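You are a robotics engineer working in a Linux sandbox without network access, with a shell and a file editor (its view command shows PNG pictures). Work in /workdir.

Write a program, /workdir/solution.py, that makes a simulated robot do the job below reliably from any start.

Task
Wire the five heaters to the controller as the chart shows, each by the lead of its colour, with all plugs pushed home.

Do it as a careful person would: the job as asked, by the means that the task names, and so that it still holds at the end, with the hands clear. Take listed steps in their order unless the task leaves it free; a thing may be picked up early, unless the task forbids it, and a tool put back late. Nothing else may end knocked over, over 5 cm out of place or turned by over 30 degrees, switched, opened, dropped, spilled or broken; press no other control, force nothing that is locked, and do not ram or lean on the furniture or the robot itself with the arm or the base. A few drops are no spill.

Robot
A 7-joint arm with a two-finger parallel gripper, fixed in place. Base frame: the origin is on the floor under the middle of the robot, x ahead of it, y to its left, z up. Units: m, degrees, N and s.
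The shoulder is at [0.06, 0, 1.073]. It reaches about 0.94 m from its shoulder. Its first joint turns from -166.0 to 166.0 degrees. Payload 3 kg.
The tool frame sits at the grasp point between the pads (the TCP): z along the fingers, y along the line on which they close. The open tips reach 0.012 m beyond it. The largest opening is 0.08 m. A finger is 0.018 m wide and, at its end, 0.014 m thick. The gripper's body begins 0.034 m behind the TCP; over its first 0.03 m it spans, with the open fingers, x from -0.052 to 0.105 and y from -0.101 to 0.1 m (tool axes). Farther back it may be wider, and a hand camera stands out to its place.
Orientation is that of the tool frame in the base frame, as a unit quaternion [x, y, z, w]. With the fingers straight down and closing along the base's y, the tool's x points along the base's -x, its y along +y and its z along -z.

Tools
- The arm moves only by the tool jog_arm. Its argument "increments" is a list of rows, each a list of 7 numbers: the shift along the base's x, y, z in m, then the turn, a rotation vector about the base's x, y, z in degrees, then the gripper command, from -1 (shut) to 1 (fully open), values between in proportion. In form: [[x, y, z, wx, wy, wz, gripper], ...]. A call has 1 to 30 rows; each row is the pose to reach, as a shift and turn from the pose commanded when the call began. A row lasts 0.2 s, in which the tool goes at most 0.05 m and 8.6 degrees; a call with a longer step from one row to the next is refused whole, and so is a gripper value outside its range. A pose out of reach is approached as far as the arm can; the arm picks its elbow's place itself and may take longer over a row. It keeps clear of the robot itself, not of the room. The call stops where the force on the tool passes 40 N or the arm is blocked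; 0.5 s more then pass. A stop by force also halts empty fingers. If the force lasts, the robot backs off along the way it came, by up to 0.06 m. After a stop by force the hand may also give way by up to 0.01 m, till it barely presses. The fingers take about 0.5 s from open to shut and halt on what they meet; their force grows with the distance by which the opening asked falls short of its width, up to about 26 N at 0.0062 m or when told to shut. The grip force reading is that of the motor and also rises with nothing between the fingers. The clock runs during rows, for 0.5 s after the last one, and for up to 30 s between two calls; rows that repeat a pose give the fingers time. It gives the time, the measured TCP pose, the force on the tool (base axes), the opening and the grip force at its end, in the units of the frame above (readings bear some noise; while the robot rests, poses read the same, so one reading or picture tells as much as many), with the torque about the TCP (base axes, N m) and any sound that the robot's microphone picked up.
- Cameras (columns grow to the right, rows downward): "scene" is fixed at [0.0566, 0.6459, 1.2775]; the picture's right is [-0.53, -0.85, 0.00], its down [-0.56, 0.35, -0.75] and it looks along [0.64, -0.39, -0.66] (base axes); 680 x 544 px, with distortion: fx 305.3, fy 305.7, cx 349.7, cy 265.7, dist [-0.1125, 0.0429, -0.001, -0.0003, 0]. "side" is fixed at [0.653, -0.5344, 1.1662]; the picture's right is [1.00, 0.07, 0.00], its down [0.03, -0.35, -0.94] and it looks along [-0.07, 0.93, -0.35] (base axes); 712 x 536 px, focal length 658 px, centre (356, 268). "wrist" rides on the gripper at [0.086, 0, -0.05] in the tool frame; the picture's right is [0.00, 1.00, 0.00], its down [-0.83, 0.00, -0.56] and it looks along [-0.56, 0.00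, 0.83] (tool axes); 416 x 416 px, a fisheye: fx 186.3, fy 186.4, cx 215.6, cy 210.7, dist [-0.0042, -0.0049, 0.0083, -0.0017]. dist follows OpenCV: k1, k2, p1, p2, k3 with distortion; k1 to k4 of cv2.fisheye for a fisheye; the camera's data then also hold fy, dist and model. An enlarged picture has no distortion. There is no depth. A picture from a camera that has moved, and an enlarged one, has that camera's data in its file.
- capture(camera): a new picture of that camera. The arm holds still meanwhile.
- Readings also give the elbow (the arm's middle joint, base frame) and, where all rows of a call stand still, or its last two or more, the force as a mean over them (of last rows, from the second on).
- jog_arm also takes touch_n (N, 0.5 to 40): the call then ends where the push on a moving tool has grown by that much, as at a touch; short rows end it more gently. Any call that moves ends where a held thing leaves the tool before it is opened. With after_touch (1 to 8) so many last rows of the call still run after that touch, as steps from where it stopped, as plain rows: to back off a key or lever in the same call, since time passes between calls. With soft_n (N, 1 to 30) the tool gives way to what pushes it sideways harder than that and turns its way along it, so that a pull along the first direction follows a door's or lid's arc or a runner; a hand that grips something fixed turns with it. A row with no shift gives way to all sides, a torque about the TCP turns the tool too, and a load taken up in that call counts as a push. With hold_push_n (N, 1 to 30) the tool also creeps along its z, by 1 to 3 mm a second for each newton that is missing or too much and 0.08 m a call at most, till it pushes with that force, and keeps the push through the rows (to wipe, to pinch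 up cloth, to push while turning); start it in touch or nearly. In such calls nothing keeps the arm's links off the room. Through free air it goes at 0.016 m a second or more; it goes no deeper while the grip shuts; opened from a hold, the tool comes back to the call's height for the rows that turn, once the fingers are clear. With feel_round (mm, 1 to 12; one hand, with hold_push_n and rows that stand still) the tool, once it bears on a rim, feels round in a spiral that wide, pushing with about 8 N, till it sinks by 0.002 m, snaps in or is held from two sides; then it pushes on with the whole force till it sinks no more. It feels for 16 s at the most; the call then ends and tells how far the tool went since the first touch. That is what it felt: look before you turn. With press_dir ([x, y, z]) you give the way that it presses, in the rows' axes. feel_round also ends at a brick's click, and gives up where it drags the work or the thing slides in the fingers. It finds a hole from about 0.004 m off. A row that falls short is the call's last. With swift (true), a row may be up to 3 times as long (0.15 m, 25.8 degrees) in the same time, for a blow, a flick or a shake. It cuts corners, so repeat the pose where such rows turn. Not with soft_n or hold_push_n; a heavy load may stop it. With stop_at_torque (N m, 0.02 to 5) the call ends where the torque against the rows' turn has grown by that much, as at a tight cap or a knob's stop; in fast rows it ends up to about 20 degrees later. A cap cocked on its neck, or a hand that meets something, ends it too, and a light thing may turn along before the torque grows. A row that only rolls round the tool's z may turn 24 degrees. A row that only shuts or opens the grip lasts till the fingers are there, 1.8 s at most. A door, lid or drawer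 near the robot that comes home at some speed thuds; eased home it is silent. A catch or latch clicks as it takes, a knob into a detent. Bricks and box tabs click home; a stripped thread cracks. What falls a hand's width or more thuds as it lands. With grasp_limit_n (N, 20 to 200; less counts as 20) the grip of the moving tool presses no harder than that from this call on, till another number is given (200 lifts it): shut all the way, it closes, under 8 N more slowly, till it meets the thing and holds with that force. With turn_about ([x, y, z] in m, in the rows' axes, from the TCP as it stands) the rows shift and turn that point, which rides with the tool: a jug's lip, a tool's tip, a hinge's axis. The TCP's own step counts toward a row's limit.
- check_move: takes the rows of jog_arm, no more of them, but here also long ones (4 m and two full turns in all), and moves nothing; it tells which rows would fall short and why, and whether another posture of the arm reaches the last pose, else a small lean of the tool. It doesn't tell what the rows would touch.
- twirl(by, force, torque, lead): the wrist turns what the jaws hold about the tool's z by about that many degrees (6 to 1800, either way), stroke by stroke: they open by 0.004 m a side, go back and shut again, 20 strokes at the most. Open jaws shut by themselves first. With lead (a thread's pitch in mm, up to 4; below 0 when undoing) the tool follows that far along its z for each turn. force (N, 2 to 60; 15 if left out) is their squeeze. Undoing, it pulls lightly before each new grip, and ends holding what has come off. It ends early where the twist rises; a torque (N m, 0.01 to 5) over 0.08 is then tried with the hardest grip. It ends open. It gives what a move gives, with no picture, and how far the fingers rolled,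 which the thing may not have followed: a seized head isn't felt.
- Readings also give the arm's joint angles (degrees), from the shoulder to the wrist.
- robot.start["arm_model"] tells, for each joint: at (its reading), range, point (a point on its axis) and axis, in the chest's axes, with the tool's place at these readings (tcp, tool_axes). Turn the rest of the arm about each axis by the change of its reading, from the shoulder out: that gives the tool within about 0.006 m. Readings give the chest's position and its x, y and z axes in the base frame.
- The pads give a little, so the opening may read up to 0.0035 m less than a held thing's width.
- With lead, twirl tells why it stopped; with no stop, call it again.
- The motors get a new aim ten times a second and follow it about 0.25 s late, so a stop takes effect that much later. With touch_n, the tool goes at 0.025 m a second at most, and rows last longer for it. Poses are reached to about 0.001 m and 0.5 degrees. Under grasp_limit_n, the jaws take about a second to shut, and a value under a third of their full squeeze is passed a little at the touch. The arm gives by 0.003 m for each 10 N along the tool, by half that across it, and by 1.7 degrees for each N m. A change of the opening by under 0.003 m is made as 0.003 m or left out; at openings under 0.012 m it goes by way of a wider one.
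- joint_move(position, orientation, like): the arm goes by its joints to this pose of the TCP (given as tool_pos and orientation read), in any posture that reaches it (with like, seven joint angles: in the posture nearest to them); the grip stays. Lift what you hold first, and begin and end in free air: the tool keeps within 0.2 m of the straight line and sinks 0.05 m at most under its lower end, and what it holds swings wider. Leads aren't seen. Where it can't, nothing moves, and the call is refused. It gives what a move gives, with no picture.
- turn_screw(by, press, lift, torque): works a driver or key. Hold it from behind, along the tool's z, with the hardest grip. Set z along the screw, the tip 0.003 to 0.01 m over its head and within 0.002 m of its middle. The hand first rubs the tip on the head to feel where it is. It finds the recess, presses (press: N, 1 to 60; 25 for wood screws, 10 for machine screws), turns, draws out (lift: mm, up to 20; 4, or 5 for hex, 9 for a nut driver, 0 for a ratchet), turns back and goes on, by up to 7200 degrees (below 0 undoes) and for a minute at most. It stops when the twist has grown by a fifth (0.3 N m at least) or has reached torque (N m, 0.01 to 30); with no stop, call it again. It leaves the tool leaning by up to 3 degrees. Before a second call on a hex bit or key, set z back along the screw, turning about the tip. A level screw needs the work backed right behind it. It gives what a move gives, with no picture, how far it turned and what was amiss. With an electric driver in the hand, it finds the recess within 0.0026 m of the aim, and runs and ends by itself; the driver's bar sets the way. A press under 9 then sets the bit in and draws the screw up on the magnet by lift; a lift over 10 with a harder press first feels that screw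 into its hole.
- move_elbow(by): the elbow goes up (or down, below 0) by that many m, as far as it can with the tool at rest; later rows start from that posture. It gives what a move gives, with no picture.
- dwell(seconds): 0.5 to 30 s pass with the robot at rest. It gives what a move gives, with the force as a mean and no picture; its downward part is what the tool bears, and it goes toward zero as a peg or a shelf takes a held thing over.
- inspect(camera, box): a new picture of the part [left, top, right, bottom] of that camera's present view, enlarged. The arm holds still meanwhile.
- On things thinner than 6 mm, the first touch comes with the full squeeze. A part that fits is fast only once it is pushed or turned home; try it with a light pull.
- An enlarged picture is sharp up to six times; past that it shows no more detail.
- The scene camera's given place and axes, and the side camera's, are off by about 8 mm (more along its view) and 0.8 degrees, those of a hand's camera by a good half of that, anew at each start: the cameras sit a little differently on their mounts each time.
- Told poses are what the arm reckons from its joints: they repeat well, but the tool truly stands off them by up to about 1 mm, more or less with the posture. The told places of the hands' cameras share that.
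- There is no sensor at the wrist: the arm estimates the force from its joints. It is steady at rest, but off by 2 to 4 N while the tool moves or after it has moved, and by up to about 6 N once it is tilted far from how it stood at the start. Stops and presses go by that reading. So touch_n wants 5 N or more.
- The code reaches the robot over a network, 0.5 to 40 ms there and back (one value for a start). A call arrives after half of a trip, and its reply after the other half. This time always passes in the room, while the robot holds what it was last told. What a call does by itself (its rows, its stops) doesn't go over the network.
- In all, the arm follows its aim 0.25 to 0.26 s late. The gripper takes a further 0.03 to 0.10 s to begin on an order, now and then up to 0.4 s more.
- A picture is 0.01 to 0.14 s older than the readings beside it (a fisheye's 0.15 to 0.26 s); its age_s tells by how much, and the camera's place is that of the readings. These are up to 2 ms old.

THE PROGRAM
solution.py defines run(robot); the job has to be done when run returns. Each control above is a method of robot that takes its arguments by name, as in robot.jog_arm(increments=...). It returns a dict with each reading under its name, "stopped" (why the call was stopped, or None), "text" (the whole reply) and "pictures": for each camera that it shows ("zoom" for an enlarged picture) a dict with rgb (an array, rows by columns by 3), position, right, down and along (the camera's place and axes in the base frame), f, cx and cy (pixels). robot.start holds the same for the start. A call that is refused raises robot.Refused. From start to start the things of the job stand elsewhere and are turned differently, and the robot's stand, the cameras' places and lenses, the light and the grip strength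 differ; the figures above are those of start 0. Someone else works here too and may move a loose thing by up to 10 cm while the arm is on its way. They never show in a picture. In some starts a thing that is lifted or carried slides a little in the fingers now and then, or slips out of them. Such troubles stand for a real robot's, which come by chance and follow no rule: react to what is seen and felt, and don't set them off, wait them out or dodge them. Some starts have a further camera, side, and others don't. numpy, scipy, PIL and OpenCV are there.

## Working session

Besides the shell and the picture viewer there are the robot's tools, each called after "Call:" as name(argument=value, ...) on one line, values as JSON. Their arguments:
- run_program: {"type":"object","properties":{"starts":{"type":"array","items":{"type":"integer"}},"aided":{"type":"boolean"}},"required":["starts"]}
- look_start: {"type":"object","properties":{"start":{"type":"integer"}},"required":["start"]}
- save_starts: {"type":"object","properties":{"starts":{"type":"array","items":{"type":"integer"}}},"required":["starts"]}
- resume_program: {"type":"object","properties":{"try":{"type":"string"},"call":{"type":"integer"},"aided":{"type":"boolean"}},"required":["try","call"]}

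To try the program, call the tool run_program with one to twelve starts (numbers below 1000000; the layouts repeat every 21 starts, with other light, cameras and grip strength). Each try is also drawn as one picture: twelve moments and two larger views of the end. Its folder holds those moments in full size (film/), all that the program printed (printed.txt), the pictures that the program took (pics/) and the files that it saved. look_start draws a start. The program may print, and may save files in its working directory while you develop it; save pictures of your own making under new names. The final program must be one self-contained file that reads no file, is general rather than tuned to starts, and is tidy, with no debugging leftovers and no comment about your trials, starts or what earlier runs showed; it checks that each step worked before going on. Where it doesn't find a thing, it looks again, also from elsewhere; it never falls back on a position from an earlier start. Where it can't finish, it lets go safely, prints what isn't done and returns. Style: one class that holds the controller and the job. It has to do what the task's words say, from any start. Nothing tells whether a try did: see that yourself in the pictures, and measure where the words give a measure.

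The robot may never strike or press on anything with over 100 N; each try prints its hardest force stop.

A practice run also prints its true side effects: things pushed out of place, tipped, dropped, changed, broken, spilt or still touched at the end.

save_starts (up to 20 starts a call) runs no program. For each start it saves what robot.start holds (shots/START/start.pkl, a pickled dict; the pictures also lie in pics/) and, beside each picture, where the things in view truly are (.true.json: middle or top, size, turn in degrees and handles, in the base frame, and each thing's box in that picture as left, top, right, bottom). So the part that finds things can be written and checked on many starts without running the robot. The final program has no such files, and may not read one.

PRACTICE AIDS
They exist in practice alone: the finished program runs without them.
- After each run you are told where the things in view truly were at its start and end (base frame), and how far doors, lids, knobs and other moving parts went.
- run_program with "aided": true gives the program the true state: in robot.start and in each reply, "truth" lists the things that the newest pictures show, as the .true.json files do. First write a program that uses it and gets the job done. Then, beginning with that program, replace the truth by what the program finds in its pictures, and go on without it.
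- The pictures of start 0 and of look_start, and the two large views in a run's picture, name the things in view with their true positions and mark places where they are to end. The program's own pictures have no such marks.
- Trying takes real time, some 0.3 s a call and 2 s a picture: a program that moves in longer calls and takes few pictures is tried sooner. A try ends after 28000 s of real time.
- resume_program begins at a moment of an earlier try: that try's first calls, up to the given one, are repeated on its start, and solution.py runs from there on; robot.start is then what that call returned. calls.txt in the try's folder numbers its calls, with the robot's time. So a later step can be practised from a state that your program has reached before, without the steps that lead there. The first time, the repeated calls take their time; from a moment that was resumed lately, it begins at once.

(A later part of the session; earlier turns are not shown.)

```bash
cd /workdir && wc -l dev/p1_head.py dev/p1b_chart.py dev/p1c_plugs.py dev/p2_arm.py dev/debug.py && cat dev/p2_arm.py
```

```text
  274 dev/p1_head.py
   84 dev/p1b_chart.py
  195 dev/p1c_plugs.py
  725 dev/p2_arm.py
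   84 dev/debug.py
 1362 total


class Wiring:
    """The arm's controller and the wiring job.

    Places on the bench are (right, inward, up) from the foot of the controller's middle socket.
    An end is a lead's colour and a side: 0 for the controller, 1 for the heater.
    """

    def __init__(self, robot):
        self.robot = robot
        self.reading = robot.start
        self.grip = 1.0
        self.settled = True
        self.heard = Counter()
        self.fisheye = as_view(robot.start["pictures"]["wrist"])
        self.mount = np.zeros(6)
        self.origin = self.right = self.inward = self.rows = None
        self.ground = self.edges = self.scene = self.reach = None
        self.sockets, self.seated = {}, set()
        self.attempts, self.tried = [], []
        self.held = None

    # ------------------------------------------------------------ moving

    @property
    def tcp(self):
        return np.array(self.reading["tool_pos"], float)

    @property
    def axes(self):
        return Rotation.from_quat(self.reading["orientation"]).as_matrix()

    def place(self, right, inward, up=0.0):
        return self.origin + right * self.right + inward * self.inward + up * UP

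    def on_bench(self, points):
        return (points - self.origin) @ np.column_stack([self.right, self.inward, UP])

    def turn_to(self, axes):
        return Rotation.from_matrix(axes @ self.axes.T).as_rotvec(degrees=True)

    def jog(self, shift=(0, 0, 0), turn=(0, 0, 0), step=0.035, rest=0, **options):
        """Shift and turn the tool in even rows. With options, tells whether they ended the move."""
        change = np.concatenate([shift, turn]).astype(float)
        count = max(1, int(np.ceil(max(np.linalg.norm(shift) / step, np.linalg.norm(turn) / 7.5))))
        calls = -(-count // (30 - rest))
        count = -(-count // calls)
        rows = [[*map(float, change * k / count / calls), self.grip] for k in range(1, count + 1)]
        for _ in range(calls):
            self.reading = self.robot.jog_arm(increments=rows + rows[-1:] * rest, **options)
            for line in self.reading["text"].splitlines():
                if line.startswith("heard"):
                    self.heard.update(re.findall("[a-z]+", line))
            if self.reading["stopped"]:
                self.settled = False
                if not options:
                    raise Trouble("the arm was " + self.reading["stopped"])
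                return True
        self.settled = rest >= 2 and "out of reach" not in self.reading["text"]
        return False

    def move(self, place, axes, within=0.005, **options):
        """Go to a pose. While a lead is held, a pull on it ends the move."""
        guard = {"touch_n": 14} if self.held is not None and "touch_n" not in options else {}
        if self.jog(place - self.tcp, self.turn_to(axes), **options, **guard):
            if guard:
                raise Trouble("the lead was caught or lost on the way")
        elif np.linalg.norm(place - self.tcp) > within:
            raise Trouble("the arm fell short")

    def rise(self):
        missing = CARRY_HEIGHT - self.on_bench(self.tcp)[2]
        if missing > 0.005:
            self.move(self.tcp + missing * UP, self.axes, within=0.02, step=0.02)

    def set_gap(self, gap, now=True):
        self.grip = float(np.clip(gap / 0.04 - 1, -1, 1))
        if now:
            self.jog(rest=2)

    def reaches(self, place, axes):
        row = [*map(float, place - self.tcp), *map(float, self.turn_to(axes)), self.grip]
        return "would fall short" not in self.robot.check_move(increments=[row])["text"]

    # ------------------------------------------------------------ looking

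    def enlarge(self, points):
        """An enlarged picture from the hand camera that takes in these points."""
        if not self.settled:
            self.reading, self.settled = self.robot.dwell(seconds=0.5), True
        lens = remounted(changed(self.fisheye, place=self.tcp + self.axes @ LENS,
                                 axes=LENS_AXES @ self.axes.T), self.mount)
        pixels = project(lens, np.reshape(points, (-1, 3)))
        size = self.fisheye.rgb.shape[0]
        half = np.clip(np.ptp(pixels, axis=0).max() / 2 + 2, 24, size / 3)
        middle = np.clip((pixels.min(0) + pixels.max(0)) / 2, half, size - half)
        box = [int(round(edge)) for edge in (*(middle - half), *(middle + half))]
        reply = self.robot.inspect(camera="wrist", box=box)
        return remounted(as_view(reply["pictures"]["zoom"]), self.mount)

    def close_up(self, centre, size):
        return with_shares(self.enlarge(centre + size * np.concatenate([np.eye(3), -np.eye(3)])), self.ground)

    def aim(self, target, heading, lean, distance):
        """Put the hand camera at that distance, with the target on its axis."""
        axes = hand_axes(heading, lean)
        self.move(target - axes @ (LENS + distance * LENS_AXES[2]), axes, within=0.15, rest=2)

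    # ------------------------------------------------------------ surveying

    def find_leads_roughly(self):
        """The middle of the leads, and the way across them that points away from the robot."""
        strands = [s for name in ("scene", "wrist") for s in find_strands(as_view(self.robot.start["pictures"][name]))]
        first = level(self.tcp)
        for bearing in (0, 40, -40, 80, -80, None):
            groups = [[s for s in strands if abs(s[2] @ way) > 0.95] for _, _, way in strands]
            group = max(groups, key=lambda g: sum(s[0] for s in g), default=[])
            if len(group) >= 2:
                middle = np.median([s[1] for s in group], axis=0)
                across = [np.cross(UP, s[2]) for s in group]
                return middle, level(sum(a * np.sign(a @ middle) for a in across))
            if bearing is not None:
                heading = turned(first, bearing)
                self.move(0.5 * heading + max(self.tcp[2], 1.05) * UP, hand_axes(heading, 0), rest=2)
                strands += find_strands(as_view(self.robot.capture(camera="wrist")["pictures"]["wrist"]))
        raise Trouble("the leads were not found")

    def find_rows_roughly(self, middle, inward):
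        """The controller's and the heaters' sockets to about 1 cm, by triangulation."""
        right = np.cross(inward, UP)
        near = middle + 0.19 * inward + 0.03 * UP
        seen = ([], [])
        for aside, lean, distance in ((-0.07, 22, 0.36), (0.07, 22, 0.36), (-0.18, 25, 0.33), (0.18, 25, 0.33),
                                      (0.0, 15, 0.42), (-0.25, 18, 0.3), (0.25, 18, 0.3)):
            self.aim(near + aside * right, inward, lean, distance)
            for side in (-1, 1):
                view = self.enlarge(grid(near + 0.16 * side * right, right, UP, (-0.24, 0.24), (-0.05, 0.05)))
                for ringed, sightings in enumerate(seen):
                    pixels = find_socket_row(view, near, inward, ringed)
                    if pixels is not None:
                        sightings.insert(0, (view, pixels))
            rows = [triangulate_row(sightings) for sightings in seen]
            if all(row is not None for row in rows):
                between = rows[1][2] - rows[0][2]
                if abs(between[2]) < 0.025 and np.linalg.norm(between) > 0.25:
                    return rows
        raise Trouble("the sockets were not found")

    def measure_rows(self, rows):
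        """Measure the sockets from several sides, which also tells how the camera is mounted."""
        self.mount, sightings = np.zeros(6), []
        for ringed, row in enumerate(rows):
            right = level(row[4] - row[0])
            inward = np.cross(UP, right)
            for swing, lean, aside in ((0, 25, 0), (-38, 30, 0), (0, 15, -0.075),
                                       (0, -10, 0), (0, 15, 0.075), (38, 5, 0)):
                self.aim(row[2] + aside * right, turned(inward, swing), lean, 0.215)
                view = self.enlarge(grid(row[2], right, UP, (-0.135, 0.135), (-0.02, 0.04)))
                for k, socket in enumerate(row):
                    pixel = find_socket(view, socket, inward, ringed, 0.018)
                    if pixel is not None:
                        sightings.append((view, 5 * ringed + k, pixel))
        if min(sum(s[1] == k for s in sightings) for k in range(10)) < 3:
            raise Trouble("a socket could not be measured")
        mount, sockets, miss = fit_mount(sightings, np.concatenate(rows))
        if miss > 1.0:
            raise Trouble("the views of the sockets do not agree")
        self.mount, self.rows = mount, sockets.reshape(2, 5, 3)
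        self.right = level(sum(row[4] - row[0] for row in self.rows))
        self.inward = np.cross(UP, self.right)
        self.origin = np.append(self.rows[0, 2, :2], self.rows[1, :, 2].mean() - HEATER_SOCKET_HEIGHT)

    def read_chart(self, aside):
        """Which two sockets each lead joins, from the chart and the labels over the sockets."""
        labels = {}
        for side in (1, 0):
            self.aim(self.rows[side, 2] + aside * self.right, self.inward, 27, 0.21)
            view = self.enlarge(grid(self.rows[side, 2], self.right, UP, (-0.14, 0.14), (0, 0.035)))
            labels[side] = [label_above(view, socket, self.right, side == 0) for socket in self.rows[side]]
        behind = self.rows.mean((0, 1)) + 0.19 * self.inward + 0.15 * UP
        self.aim(behind + aside * self.right, self.inward, 42, 0.45)
        colours, *printed = zip(*chart_rows(self.enlarge(grid(behind, self.right, UP, (-0.25, 0.25), (-0.13, 0.13)))))
        self.sockets = {(colour, side): self.rows[side, k] for side in (0, 1)
                        for colour, k in zip(colours, pair_up(printed[side], labels[side]))}

    def survey(self):
        rough = self.find_leads_roughly()
        for aside in (0.0, 0.025, -0.025, None):
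            try:
                if self.rows is None:
                    self.measure_rows(self.find_rows_roughly(rough[0] + (aside or 0) * rough[1], rough[1]))
                return self.read_chart(aside or 0)
            except Trouble:
                if aside is None:
                    raise
                self.jog(0.05 * UP)

    def look_over_bench(self):
        """Map the leads from above and find the loose plugs."""
        self.rise()
        self.set_gap(0.08, now=False)
        ends = self.on_bench(self.rows.reshape(-1, 3))[:, 0]
        stations = np.linspace(ends.min() - 0.04, ends.max() + 0.02, 3)
        views = {}
        for station in stations[::1 if self.on_bench(self.tcp)[0] < stations[1] else -1]:
            middle = self.place(station, -0.125)
            self.aim(middle, self.inward, -8, 0.33)
            views[station] = self.enlarge(grid(middle, self.right, self.inward, (-0.18, 0.18), (-0.18, 0.14)))
        along = np.arange(stations[0] - 0.22, stations[-1] + 0.22, 0.001)
        points = grid(self.place(0, 0, BARREL_R), self.right, self.inward, along, np.arange(-0.34, 0.004, 0.001))
        nearest = np.abs(along[:, None] - stations).argmin(1)
        image = np.concatenate([rectify(views[s], points[:, nearest == k])[0] for k, s in enumerate(stations)], 1)
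        right, inward, _ = self.on_bench(points).transpose(2, 0, 1)
        if self.ground is None:
            self.ground = np.median(image[(inward > -0.2) & (inward < -0.03)], axis=0)
            logs = np.log(image / self.ground + 0.04)
            top = (np.ptp(logs, axis=2) < 0.15) & (logs.mean(2) > -0.5)
            gaps = np.array([along[0], *along[top.mean(0) < 0.25], along[-1]])
            self.edges = Record(front=inward[top.mean(1) > 0.4].min(), left=gaps[gaps < ends.min()].max(),
                                right=gaps[gaps > ends.max()].min())
        shares = colour_shares(image / self.ground)
        outside = np.max([self.edges.left - right, right - self.edges.right, self.edges.front - inward], 0)
        shares[outside > 0.04] = 0
        shares[(outside > -0.003) | (inward > -0.008), -1] = 0
        maps = by_colour(shares)
        plugs = [plug for colour in COLOURS for plug in self.name_ends(colour, find_plugs(points, maps, colour))]
        cables = cable_maps(points, image / self.ground, plugs)
        cables[(outside > -0.01) | (inward > -0.02)] = 0
        self.scene = Record(points=points, maps=maps, cables=by_colour(cables), views=views, plugs=plugs)

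    def name_ends(self, colour, plugs):
        """The loose ones among a colour's plugs, each with the end that it is to be."""
        open_ends = [(colour, side) for side in (0, 1) if (colour, side) not in self.seated]
        taken = [self.sockets[colour, side] for side in (0, 1) if (colour, side) in self.seated]
        plugs = [p for p in plugs if all(np.linalg.norm((p.centre - s)[:2]) > 0.03 for s in taken)][:len(open_ends)]
        cost = np.array([[np.sum((p.centre - self.sockets[end]) ** 2) for end in open_ends] for p in plugs])
        if not plugs:
            return []
        return [changed(plugs[i], end=open_ends[k], measured=False) for i, k in zip(*linear_sum_assignment(cost))]

    def feel_bench(self):
        """Touch a bare spot of the bench: how far the finger tips reach, by the camera's heights."""
        patch = combinations(span(0.021, 0.003), span(0.021, 0.003), [0])
        spots = [self.place(right, inward) for right, inward in combinations(np.arange(0.1, 0.4, 0.02), np.arange(-0.2, -0.1, 0.01))]
        spot = min(spots, key=lambda spot: self.clutter(spot + patch) + (self.plug_overlap(spot + patch) > 0))
        self.reach = FINGER_REACH
        self.set_gap(0, now=False)
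        self.move(spot + 0.04 * UP, hand_axes(self.inward, 0))
        self.move(spot + 0.02 * UP, self.axes, step=0.01)
        if self.jog(-0.016 * UP, step=0.002, touch_n=5) and abs(self.on_bench(self.tcp)[2] - FINGER_REACH) < 0.004:
            self.reach = self.on_bench(self.tcp)[2]
        self.note("reach", round(self.reach, 4), self.clutter(spot + patch))
        self.rise()

    def look_closely(self, plug, grip):
        """Measure a plug from just above a grip on it, together with the picture from above."""
        self.set_gap(grip.gap, now=False)
        self.move(grip.tcp + 0.065 * UP, grip.axes, rest=2)
        above = min(self.scene.views.items(), key=lambda v: abs(v[0] - self.on_bench(plug.centre)[0]))[1]
        views = [self.close_up(plug.centre, 0.035), with_shares(above, self.ground)]
        sight = (above.place - plug.centre) / (above.place - plug.centre)[2]
        start = plug.centre + (BARREL_R - self.on_bench(plug.centre)[2]) * sight
        fits = [fit_barrel(views, plug.colour, start + up * sight, level(plug.axis), (0.004, 0.004, 1e-6, 0.15, 1e-5 + 10 * up))
                for up in (0, 0.002, 0.004, 0.007, 0.012)]
        centre, axis, support = max(fits, key=lambda fit: fit[2][0] + 0.5 * fit[2][1] - 25 * fit[0][2])
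        self.note("close", plug.colour, views, centre, axis, support)
< truncated lines 275-438 >
...n the bench")
        return best

    # ------------------------------------------------------------ handling plugs

    def holds(self, width):
        return width - 0.0035 < self.reading["finger_gap"] < width + 0.001

    def take(self, grip):
        """Come down on a grip and shut the fingers."""
        self.set_gap(grip.gap, now=False)
        self.move(grip.tcp + 0.024 * UP, grip.axes, step=0.015)
        touched = self.jog(grip.tcp - grip.deeper * UP - self.tcp, self.turn_to(grip.axes), step=0.003, touch_n=6)
        if self.tcp[2] > grip.tcp[2] + grip.early:
            raise Trouble("something is under the fingers")
        if touched:
            self.jog(0.0007 * UP)
        self.held = changed(grip, tcp=self.tcp, axes=self.axes)
        self.set_gap(0)
        if not self.holds(grip.width):
            self.let_go()
            raise Trouble("the fingers did not take hold")

    def check_hold(self):
        if not self.holds(self.held.width):
            raise Trouble("the lead slipped in the fingers")

    def let_go(self):
        gap, self.held = self.held.gap, None
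        self.set_gap(gap)

    def carry(self, place, axes):
        """Lift what is held and bring it over that pose of the TCP."""
        self.rise()
        self.move(np.append(place[:2], self.tcp[2]), axes, within=0.02, step=0.02)

    def lay_down(self, height):
        """Sink to that height, or until something is touched, and let go."""
        self.jog(min(height - self.tcp[2], 0) * UP, step=0.004, touch_n=6)
        self.let_go()

    def refined(self, plug, grip):
        """The best grip of the same kind after a close look at the plug."""
        self.look_closely(plug, grip)
        grip = self.best_of(self.barrel_grips(plug) if grip.kind == "barrel" else self.lengthwise_grips(plug))
        if grip is None:
            raise Trouble(f"there is no grip on the {plug.colour} plug")
        return grip

    def shift_plug(self, plug, grip):
        """Move a plug to a clear place."""
        trail = 0
        if grip.kind == "cable":
            self.tried.append(np.append(grip.tcp[:2], self.origin[2] + BARREL_R))
            trail = np.linalg.norm(grip.tcp - plug.centre)
            trail *= trail > 0.08
            self.move(grip.tcp + 0.075 * UP, grip.axes)
        else:
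            grip = self.refined(plug, grip)
        there = self.resting_place(plug, trail)
        self.note("shift", plug, grip, there)
        self.take(grip)
        if trail:
            turn, place = np.eye(3), np.append((there.centre - trail * there.axis)[:2], self.held.tcp[2])
        else:
            turn = Rotation.from_rotvec(angle_between(plug.axis, there.axis) * UP, degrees=True).as_matrix()
            place = there.centre + turn @ (self.held.tcp - plug.centre)
        self.carry(place, turn @ self.held.axes)
        self.lay_down(place[2])
        self.get_clear(CARRY_HEIGHT)

    def measure_held(self, plug, socket):
        """The held plug's middle and axis in the tool frame, seen against the bench top."""
        self.rise()
        above = self.place(self.on_bench(0.9 * socket + 0.1 * self.rows.mean((0, 1)))[0], -0.145, CARRY_HEIGHT)
        self.move(above, hand_axes(self.inward, -5), within=0.06, step=0.02)
        self.check_hold()
        carried = self.axes @ self.held.axes.T
        centre, axis = self.tcp + carried @ (plug.centre - self.held.tcp), carried @ plug.axis
        view = self.close_up(centre, 0.02)
        fits = [fit_barrel([view], plug.colour, centre + along * axis, turned(axis, tilt, self.axes[:, 1]),
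                           (0.004, 0.001, 0.003, 0.03, 0.15)) for along, tilt in combinations((0, -0.006, 0.006), (0, -12, 12))]
        centre, axis, (support,) = max(fits, key=lambda fit: fit[2][0])
        self.note("held", plug.colour, [view], centre, axis, [support])
        if support < 0.3 or not sleeve_shows(view, centre, axis):
            raise Trouble(f"the {plug.colour} plug does not sit right in the fingers")
        return (centre - self.tcp) @ self.axes, axis @ self.axes

    def enter(self, plug):
        """Bring the pin into its socket as far as it goes lightly; gives its depth."""
        socket = self.sockets[plug.end]
        centre, axis = self.measure_held(plug, socket)
        tip = centre + (BARREL_L / 2 + PIN_L) * axis
        axes = hand_axes(self.inward, LEAN)
        axes = Rotation.align_vectors(self.inward, axes @ axis)[0].as_matrix() @ axes
        lean = np.degrees(np.arcsin(axes[:, 2] @ self.inward))
        if not LEAN - 6 < lean < LEAN + 12 or centre @ axis < -0.006:
            raise Trouble(f"the {plug.colour} plug sits askew in the fingers")
        self.move(socket - 0.035 * self.inward - 0.007 * UP - axes @ tip, axes, step=0.02, rest=2)
        view = self.close_up(socket, 0.02)
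        pixel = find_socket(view, socket, self.inward, False, 0.004)
        self.note("socket", view, socket, pixel, lean)
        if pixel is not None:
            socket = on_plane(view, pixel, socket, self.inward)
        self.move(socket - 0.012 * self.inward - axes @ tip, axes, step=0.01)
        self.check_hold()
        self.move(socket - 0.006 * self.inward - axes @ tip, axes, step=0.004)
        self.move(socket + 0.01 * self.inward - axes @ tip, axes, step=0.002, touch_n=6)
        self.note("touch", self.on_bench(self.tcp + self.axes @ tip)[1])
        self.jog(rest=2, hold_push_n=8, feel_round=4, press_dir=[float(x) for x in self.inward])
        self.note("felt", self.on_bench(self.tcp + self.axes @ tip)[1])
        return self.on_bench(self.tcp + self.axes @ tip)[1]

    def push_home(self):
        """Push a started plug in, with a fresh grip further back where it stalls; tells whether it snapped home."""
        for force in (26, 30, 34):
            if force > 26:
                self.set_gap(0.022)
                self.jog(min(-0.03 - self.on_bench(self.tcp)[1], 0) * self.inward, step=0.004, touch_n=8)
                self.set_gap(0)
            if not self.holds(2 * BARREL_R):
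                return False
            self.jog((-0.005 - self.on_bench(self.tcp)[1]) * self.inward, step=0.0015, touch_n=force)
            self.note("push", self.on_bench(self.tcp)[1], self.heard["snap"])
            if self.heard["snap"]:
                return True
        return False

    def leave_socket(self):
        self.let_go()
        self.jog(0.045 * UP - 0.03 * self.inward, step=0.015)

    def back_out(self):
        """Draw a held plug clear of the sockets."""
        _, inward, up = self.on_bench(self.tcp)
        if self.held.kind == "barrel" and inward > -0.08 and 0.025 < up < CARRY_HEIGHT - 0.02:
            self.jog(-(inward + 0.085) * self.inward, step=0.006, touch_n=38)

    def plug_in(self, plug, grip):
        grip = self.refined(plug, grip)
        self.note("grip", plug, grip)
        self.take(grip)
        for _ in range(3):
            self.heard["snap"] = 0
            if self.enter(plug) > 0.015 and (self.heard["snap"] or self.push_home()):
                self.seated.add(plug.end)
                return self.leave_socket()
            self.back_out()
        raise Trouble(f"the {plug.colour} plug did not go home")

    def press_again(self, plug):
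        """Take a plug that has backed out of its socket a little, and push it home."""
        axes = hand_axes(self.inward, LEAN)
        grip = Record(kind="barrel", tcp=plug.centre - 0.003 * self.inward + 0.0085 * UP, axes=axes, gap=0.028,
                      width=2 * BARREL_R, deeper=0, early=0.004)
        self.set_gap(grip.gap, now=False)
        self.move(grip.tcp + 0.05 * UP - 0.02 * self.inward, axes)
        self.take(grip)
        self.heard["snap"] = 0
        self.push_home()
        self.leave_socket()

    def get_clear(self, height):
        """Lift the empty hand. Where a lead hangs on it, sink again and step aside."""
        for aside in (0.02, -0.04, 0.05, -0.06, 0):
            start = self.tcp
            if not self.jog(max(height - self.on_bench(start)[2], 0.001) * UP, step=0.01, touch_n=9):
                return
            self.jog(start - self.tcp, step=0.01, touch_n=6)
            self.jog(0.008 * UP + aside * self.axes[:, 1] * [1, 1, 0], step=0.01, touch_n=6)

    def free_hand(self):
        """Put what is held back where it was taken, as far as it goes there, and lift the hand."""
        if self.held is not None:
            with suppress(Trouble):
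                self.back_out()
                if self.reading["finger_gap"] > 0.001:
                    self.carry(self.held.tcp, self.held.axes)
            self.lay_down(self.held.tcp[2] if self.reading["finger_gap"] > 0.001 else self.tcp[2])
        self.get_clear(0.16)

    # ------------------------------------------------------------ the job

    def next_ends(self):
        """Each row is filled from the other row outwards, so that no plug has to pass over a plugged lead."""
        waiting = sorted(self.sockets.keys() - self.seated,
                         key=lambda end: abs((self.sockets[end] - self.rows.mean((0, 1))) @ self.right))
        return [end for k, end in enumerate(waiting) if all(earlier[1] != end[1] for earlier in waiting[:k])]

    def stand_in(self, end):
        """For a plug that is out of sight: the far end of what shows of its cable, or None."""
        cable = self.cable_of(end[0])
        if not cable:
            return None
        mate = self.plug_of(other_end(end)) or self.home_of(other_end(end))
        spot, way = max(cable, key=lambda c: np.linalg.norm(c[0] - mate.centre))
        way = way * np.sign(way @ (spot - mate.centre))
        return Record(colour=end[0], end=end, centre=spot + 0.06 * way, axis=way, measured=False)

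    def lies_on(self, other, plug):
        """Whether another loose plug, or the cable near it, is in the way of a plug."""
        around = plug.centre + combinations(0.009 + span(0.021, 0.003), span(0.015, 0.003), [0]) @ frame_about(plug.axis)
        distance = np.linalg.norm(other.centre - plug.centre)
        return distance < 0.075 or (distance < 0.3 and self.cover(around, self.scene.cables[other.colour]) > 0.02)

    def options(self, end):
        """What would bring that end on: (cost, action, plug, kinds of grip)."""
        every = (self.barrel_grips, self.lengthwise_grips, self.cable_grips)
        plug = self.plug_of(end)
        if plug is None:
            plug = self.stand_in(end)
            return [] if plug is None else [(3, self.shift_plug, plug, [self.cable_grips])]
        others = [other for other in self.scene.plugs if other.colour != plug.colour]
        in_front = [other for other in others if other.end[1] == end[1] and self.outwards(end, other.centre) < 0.04]
        return [(7 * bool(in_front), self.plug_in, plug, [self.barrel_grips]),
                (1.5 + 7 * bool(in_front), self.shift_plug, plug, every),
                *((0.5, self.shift_plug, other, every) for other in in_front),
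                *((4, self.shift_plug, other, every) for other in others if self.lies_on(other, plug))]

    def weariness(self, attempt):
        """What the same attempt in the same place, and earlier shifts of that plug, add to its cost."""
        alike = [a for a in self.attempts if (a.action, a.end) == (attempt.action, attempt.end)]
        same = sum(a.kind == attempt.kind and np.linalg.norm(a.centre - attempt.centre) < 0.02 for a in alike)
        return 1.5 * same ** 2 + 0.5 * (len(alike) - same) ** 1.5

    def choose(self):
        """The cheapest thing to do next, as (attempt, plug, grip)."""
        choices = []
        for rank, end in enumerate(self.next_ends()):
            for cost, action, plug, kinds in self.options(end):
                for grips in filter(None, (kind(plug) for kind in kinds)):
                    attempt = Record(action=action.__name__, end=plug.end, centre=plug.centre, kind=grips[0].kind)
                    choices.append((cost + 2 * rank + self.weariness(attempt), attempt, action, plug, grips))
        best = None
        for cost, attempt, action, plug, grips in sorted(choices, key=lambda c: c[0] + min(g.cost for g in c[4])):
            limit = np.inf if best is None else best[0] - cost
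            grip = self.best_of([grip for grip in grips if grip.cost < limit])
            if grip is not None:
                best = (cost + grip.cost, attempt, partial(action, plug, grip))
        if best is None:
            raise Trouble("no lead can be taken")
        return best[1:]

    def inspect_home(self, end):
        """The plug in that socket as the hand camera shows it, or None."""
        home = self.home_of(end)
        view = self.close_up(home.centre - 0.008 * self.inward, 0.035)
        centre, axis, (support,) = max((fit_barrel([view], end[0], home.centre - out * self.inward, home.axis,
                                                   (0.004, 0.0002, 1e-5, 0.002, 1e-4))
                                        for out in (0, 0.007, 0.014)), key=lambda fit: fit[2][0])
        self.note("home", end[0], [view], centre, axis, [support], (centre - home.centre) @ self.inward)
        return changed(home, centre=centre) if support > 0.25 else None

    def check_row(self, side):
        """Look at a row's plugs: push home what has backed out, and count what is gone as loose."""
        missing, backed_out = {end for end in self.seated if end[1] == side}, []
        for lean, aside in ((-5, 0), (-15, 0.06), (-15, -0.06)):
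            if missing:
                self.rise()
                self.set_gap(0.08, now=False)
                self.aim(self.rows[side, 2] - 0.02 * self.inward + aside * self.right, self.inward, lean, 0.23)
                found = [plug for plug in map(self.inspect_home, missing) if plug is not None]
                missing -= {plug.end for plug in found}
                backed_out += [p for p in found if (self.home_of(p.end).centre - p.centre) @ self.inward > 0.002]
        self.seated -= missing
        for plug in backed_out:
            self.press_again(plug)
        return not missing and not backed_out

    def step(self):
        """Do one piece of the job; tells whether all of it is done."""
        if self.heard["pop"] or len(self.seated) == len(self.sockets):
            self.heard["pop"] = 0
            return all([self.check_row(1), self.check_row(0)]) and len(self.seated) == len(self.sockets)
        self.look_over_bench()
        if self.reach is None:
            self.feel_bench()
        attempt, action = self.choose()
        self.attempts.append(attempt)
        action()
        return False

    def wire(self):
        for _ in range(60):
            try:
                if self.step():
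                    return
            except Trouble as trouble:
                print(f"Trying again: {trouble}.")
                self.free_hand()
        raise Trouble("too many attempts failed")

    def run(self):
        self.survey()
        self.wire()
```

```bash
cd /workdir && sed -n 272,442p dev/p2_arm.py
```

```text
    def note(self, *what):
        pass

    # ------------------------------------------------------------ planning grips

    def home_of(self, end):
        return Record(colour=end[0], end=end, centre=self.sockets[end] - BARREL_L / 2 * self.inward, axis=self.inward)

    def plug_of(self, end):
        """That end's plug, or None if it is loose and was not seen."""
        if end in self.seated:
            return self.home_of(end)
        return next((plug for plug in self.scene.plugs if plug.end == end), None)

    def fixed_overlap(self, points):
        """How deep the points dip into the controller, the heaters or what stands beside the bench."""
        right, inward, up = self.on_bench(points).T
        first, last = np.sort(self.on_bench(self.rows.reshape(-1, 3))[:, 0])[[0, -1]]
        row = (right > first - 0.04) & (right < last + 0.03)
        beside = (right < self.edges.left - 0.03) | (right > self.edges.right + 0.03) | (inward > 0.11)
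        tops = np.select([beside, row & (inward > 0.008), row & (inward > -0.002)],
                         [0.2, HEATER_HEIGHT, CASE_HEIGHT], -1)
        return (tops - up).max()

    def plug_overlap(self, points, spared=None):
        others = [p for p in self.scene.plugs if p.end != spared] + [self.home_of(end) for end in self.seated]
        return max([(top_of(p, points) - points[:, 2]).max() for p in others], default=-1)

    def cover(self, points, share):
        """How much of the points a colour map covers."""
        pixels = (self.on_bench(points) - self.on_bench(self.scene.points[0, 0]))[None, :, :2] / 0.001
        return lookup(share, pixels).mean()

    def clutter(self, points, spared=None):
        return sum(self.cover(points, self.scene.maps[colour]) for colour in COLOURS if colour != spared)

    def rated(self, grip, plug):
        """The grip with what obstacles add to its cost."""
        points = grip.tcp + hand_points(grip.width, grip.gap) @ grip.axes.T
        overlap = self.plug_overlap(points, None if grip.kind == "cable" else plug.end)
        margin = 0.003 * (grip.kind == "barrel" and not plug.measured) * self.inward
        blocked = (overlap > 0.003 or self.fixed_overlap(points + margin) > 0
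                   or abs(angle_between(self.inward, -grip.axes[:, 0])) > 140)
        return changed(grip, cost=np.inf if blocked else grip.cost + 700 * max(overlap, 0))

    def barrel_grips(self, plug):
        """Grips across the barrel with the pin ahead, fit for plugging it in."""
        frame, grips = frame_about(plug.axis), []
        axes = hand_axes(plug.axis, LEAN + np.clip(np.degrees(plug.axis[2]), -8, 5))
        for back, gap, high in itertools.product((0.003, 0.007), (0.028, 0.022), (False, True)):
            spot = plug.centre - back * plug.axis
            sides = np.arange(0.011, gap / 2 + 0.015, 0.002)
            if high or self.clutter(spot + combinations(span(0.006, 0.003), [*sides, *-sides], [0]) @ frame) < 0.04:
                over = spot + combinations(span(0.012, 0.002), (-0.003, 0, 0.003), [0]) @ frame
                cost = 1.0 * high + 20 * max(self.clutter(over, plug.colour) - 0.03, 0) + 40 * (back + 0.028 - gap)
                grips.append(self.rated(Record(kind="barrel", tcp=spot + (0.0115 if high else 0.0085) * UP, axes=axes,
                                               gap=gap, width=2 * BARREL_R, deeper=0, early=0.002 if high else 0.004,
                                               cost=cost), plug))
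        return grips

    def lengthwise_grips(self, plug):
        """Grips on the barrel's two faces, which need no room beside the plug."""
        frame, grips = frame_about(plug.axis), []
        over = self.clutter(plug.centre + combinations(span(0.034, 0.002), (-0.003, 0.003), [0]) @ frame, plug.colour)
        slope = Rotation.align_vectors(plug.axis, level(plug.axis))[0].as_matrix()
        raised = self.on_bench(plug.centre)[2] - BARREL_R
        for way, lean, aside, skew in itertools.product((1, -1), (5, 18, 22, 27, 31), (-0.003, 0, 0.004, 0.007), (0, -8, 8)):
            heading = turned(way * frame[1], skew)
            axes = slope @ hand_axes(heading, lean)
            # A leaning finger that touches the pin rolls the plug away, so it stays a little higher.
            tip, best_aside = (SLEEVE_R + 0.0002, -0.002) if lean > 10 else (PIN_R + 0.0005, 0)
            cost = (0.5 + 0.02 * lean + 100 * abs(aside - best_aside) + 0.08 * abs(skew) + 4 * over
                    + abs(angle_between(self.inward, heading)) / 90)
            grips.append(self.rated(Record(kind="lengthwise", axes=axes, gap=BARREL_L + 0.01, width=BARREL_L,
                                           tcp=plug.centre + axes @ [aside, 0, -self.reach - tip],
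                                           deeper=raised / 2, early=0.004, cost=cost), plug))
        return grips

    def cable_grips(self, plug):
        """Grips on the cable where it lies flat, the nearer to the plug the better."""
        grips = []
        for spot, way in self.cable_of(plug.colour):
            near = spot + combinations(span(0.009, 0.003), span(0.021, 0.003), [0]) @ frame_about(way)
            cost = 2.5 + 15 * np.linalg.norm(spot - plug.centre) + 30 * self.clutter(near, plug.colour)
            cost += sum(2 for earlier in self.tried if np.linalg.norm(earlier - spot) < 0.02)
            for heading, lean in itertools.product((way, -way), (0, 15)):
                low = self.reach * np.cos(np.radians(lean)) + 0.009 * np.sin(np.radians(lean))
                turn = abs(angle_between(self.inward, heading))
                grips.append(self.rated(Record(kind="cable", tcp=spot + (low - BARREL_R + 0.001) * UP, gap=0.02,
                                               axes=hand_axes(heading, lean), width=2 * CABLE_R, deeper=0.002,
                                               early=0.006, cost=cost + 0.02 * lean + turn / 180), plug))
        return grips

    def cable_of(self, colour):
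        raised = [self.sockets[end] for end in self.seated if end[0] == colour]
        return [(spot, way) for spot, way in find_cable(self.scene.points, self.scene.cables[colour])
                if all(np.linalg.norm(spot - socket) > 0.13 for socket in raised)]

    def best_of(self, grips):
        """The cheapest grip that the arm can reach, or None."""
        usable = sorted((grip for grip in grips if np.isfinite(grip.cost)), key=lambda grip: grip.cost)
        return next((grip for grip in usable[:30] if self.reaches(grip.tcp, grip.axes)), None)

    def outwards(self, end, point):
        """How far a point lies beyond that end's socket, counted away from the other row."""
        return (point - self.sockets[end]) @ self.right * np.sign((self.rows[end[1], 2] - self.rows.mean((0, 1))) @ self.right)

    def nuisance(self, plug, mate):
        """What a loose plug in that place, and its cable, would cost the other loose plugs."""
        cost = 0
        for other in self.scene.plugs:
            if other.colour != plug.colour:
                along, aside, _ = np.abs(frame_about(other.axis) @ (plug.centre - other.centre))
                cost += 1.5 * (along < 0.055 and aside < 0.04)
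                if mate is not None:
                    cable = root_of(plug) + np.arange(0, 0.2, 0.01)[:, None] * unit(mate.centre - plug.centre)
                    cost += 1.5 * (np.linalg.norm(cable - other.centre, axis=1).min() < 0.025)
        return cost

    def has_room(self, point):
        """Whether the hand may set something down there."""
        right, inward, _ = self.on_bench(point)
        return (self.edges.left + 0.06 < right < self.edges.right - 0.06 and self.edges.front + 0.05 < inward < -0.06
                and np.linalg.norm(point[:2]) < np.linalg.norm(self.rows[..., :2], axis=-1).max() - 0.04)

    def resting_place(self, plug, trail):
        """A clear place near a plug from which it can be taken by its barrel. A plug that trails
        that far behind the hand comes to point back the way that it came."""
        mate, towards = self.plug_of(other_end(plug.end)), angle_between(plug.axis, self.inward)
        body = combinations(np.arange(-0.04, 0.05, 0.005), span(0.01, 0.005), [-BARREL_R])
        places = []
        for right, inward, turn in combinations(self.on_bench(plug.centre)[0] + span(0.24, 0.02),
                                                np.arange(-0.065, self.edges.front, -0.01), (0,) if trail else (0, 20, 60)):
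            centre = self.place(right, inward, BARREL_R)
            distance = np.linalg.norm(centre - plug.centre)
            if distance < 0.03 or turn > abs(towards) or not self.has_room(centre):
                continue
            axis = level(plug.centre - centre) if trail else turned(level(plug.axis), turn * np.sign(towards))
            there, hand = changed(plug, centre=centre, axis=axis), centre - trail * axis
            if not self.has_room(hand):
                continue
            under = centre + body @ frame_about(axis)
            cost = (6 * distance + 0.01 * turn + 0.03 * max(abs(angle_between(axis, self.inward)) - 100, 0)
                    + 6 * self.clutter(under, plug.colour) + 5 * (self.plug_overlap(under, plug.end) > 0)
                    + (20 if trail else 200) * max(inward + 0.135, 0) + self.nuisance(there, mate))
            if plug.end not in self.next_ends():
                cost += 100 * max(0.01 - self.outwards(plug.end, centre), 0)
            if mate is not None and mate.end in self.seated:
                cost += 300 * max(np.linalg.norm(hand - root_of(mate)) + trail - CABLE_L, 0)
            elif mate is not None:
                cost += 10 * abs(np.linalg.norm(centre - mate.centre) - np.linalg.norm(plug.centre - mate.centre))
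            places.append((cost, there))
        best, best_cost = None, np.inf
        for cost, there in sorted(places, key=lambda place: place[0]):
            if cost < best_cost:
                cost += min(5, *(grip.cost for grip in self.barrel_grips(there)))
                if cost < best_cost:
                    best, best_cost = there, cost
        if best is None:
            raise Trouble("there is no clear place on the bench")
        return best

    # ------------------------------------------------------------ handling plugs

    def holds(self, width):
        return width - 0.0035 < self.reading["finger_gap"] < width + 0.001

    def take(self, grip):
        """Come down on a grip and shut the fingers."""
        self.set_gap(grip.gap, now=False)
        self.move(grip.tcp + 0.024 * UP, grip.axes, step=0.015)
```

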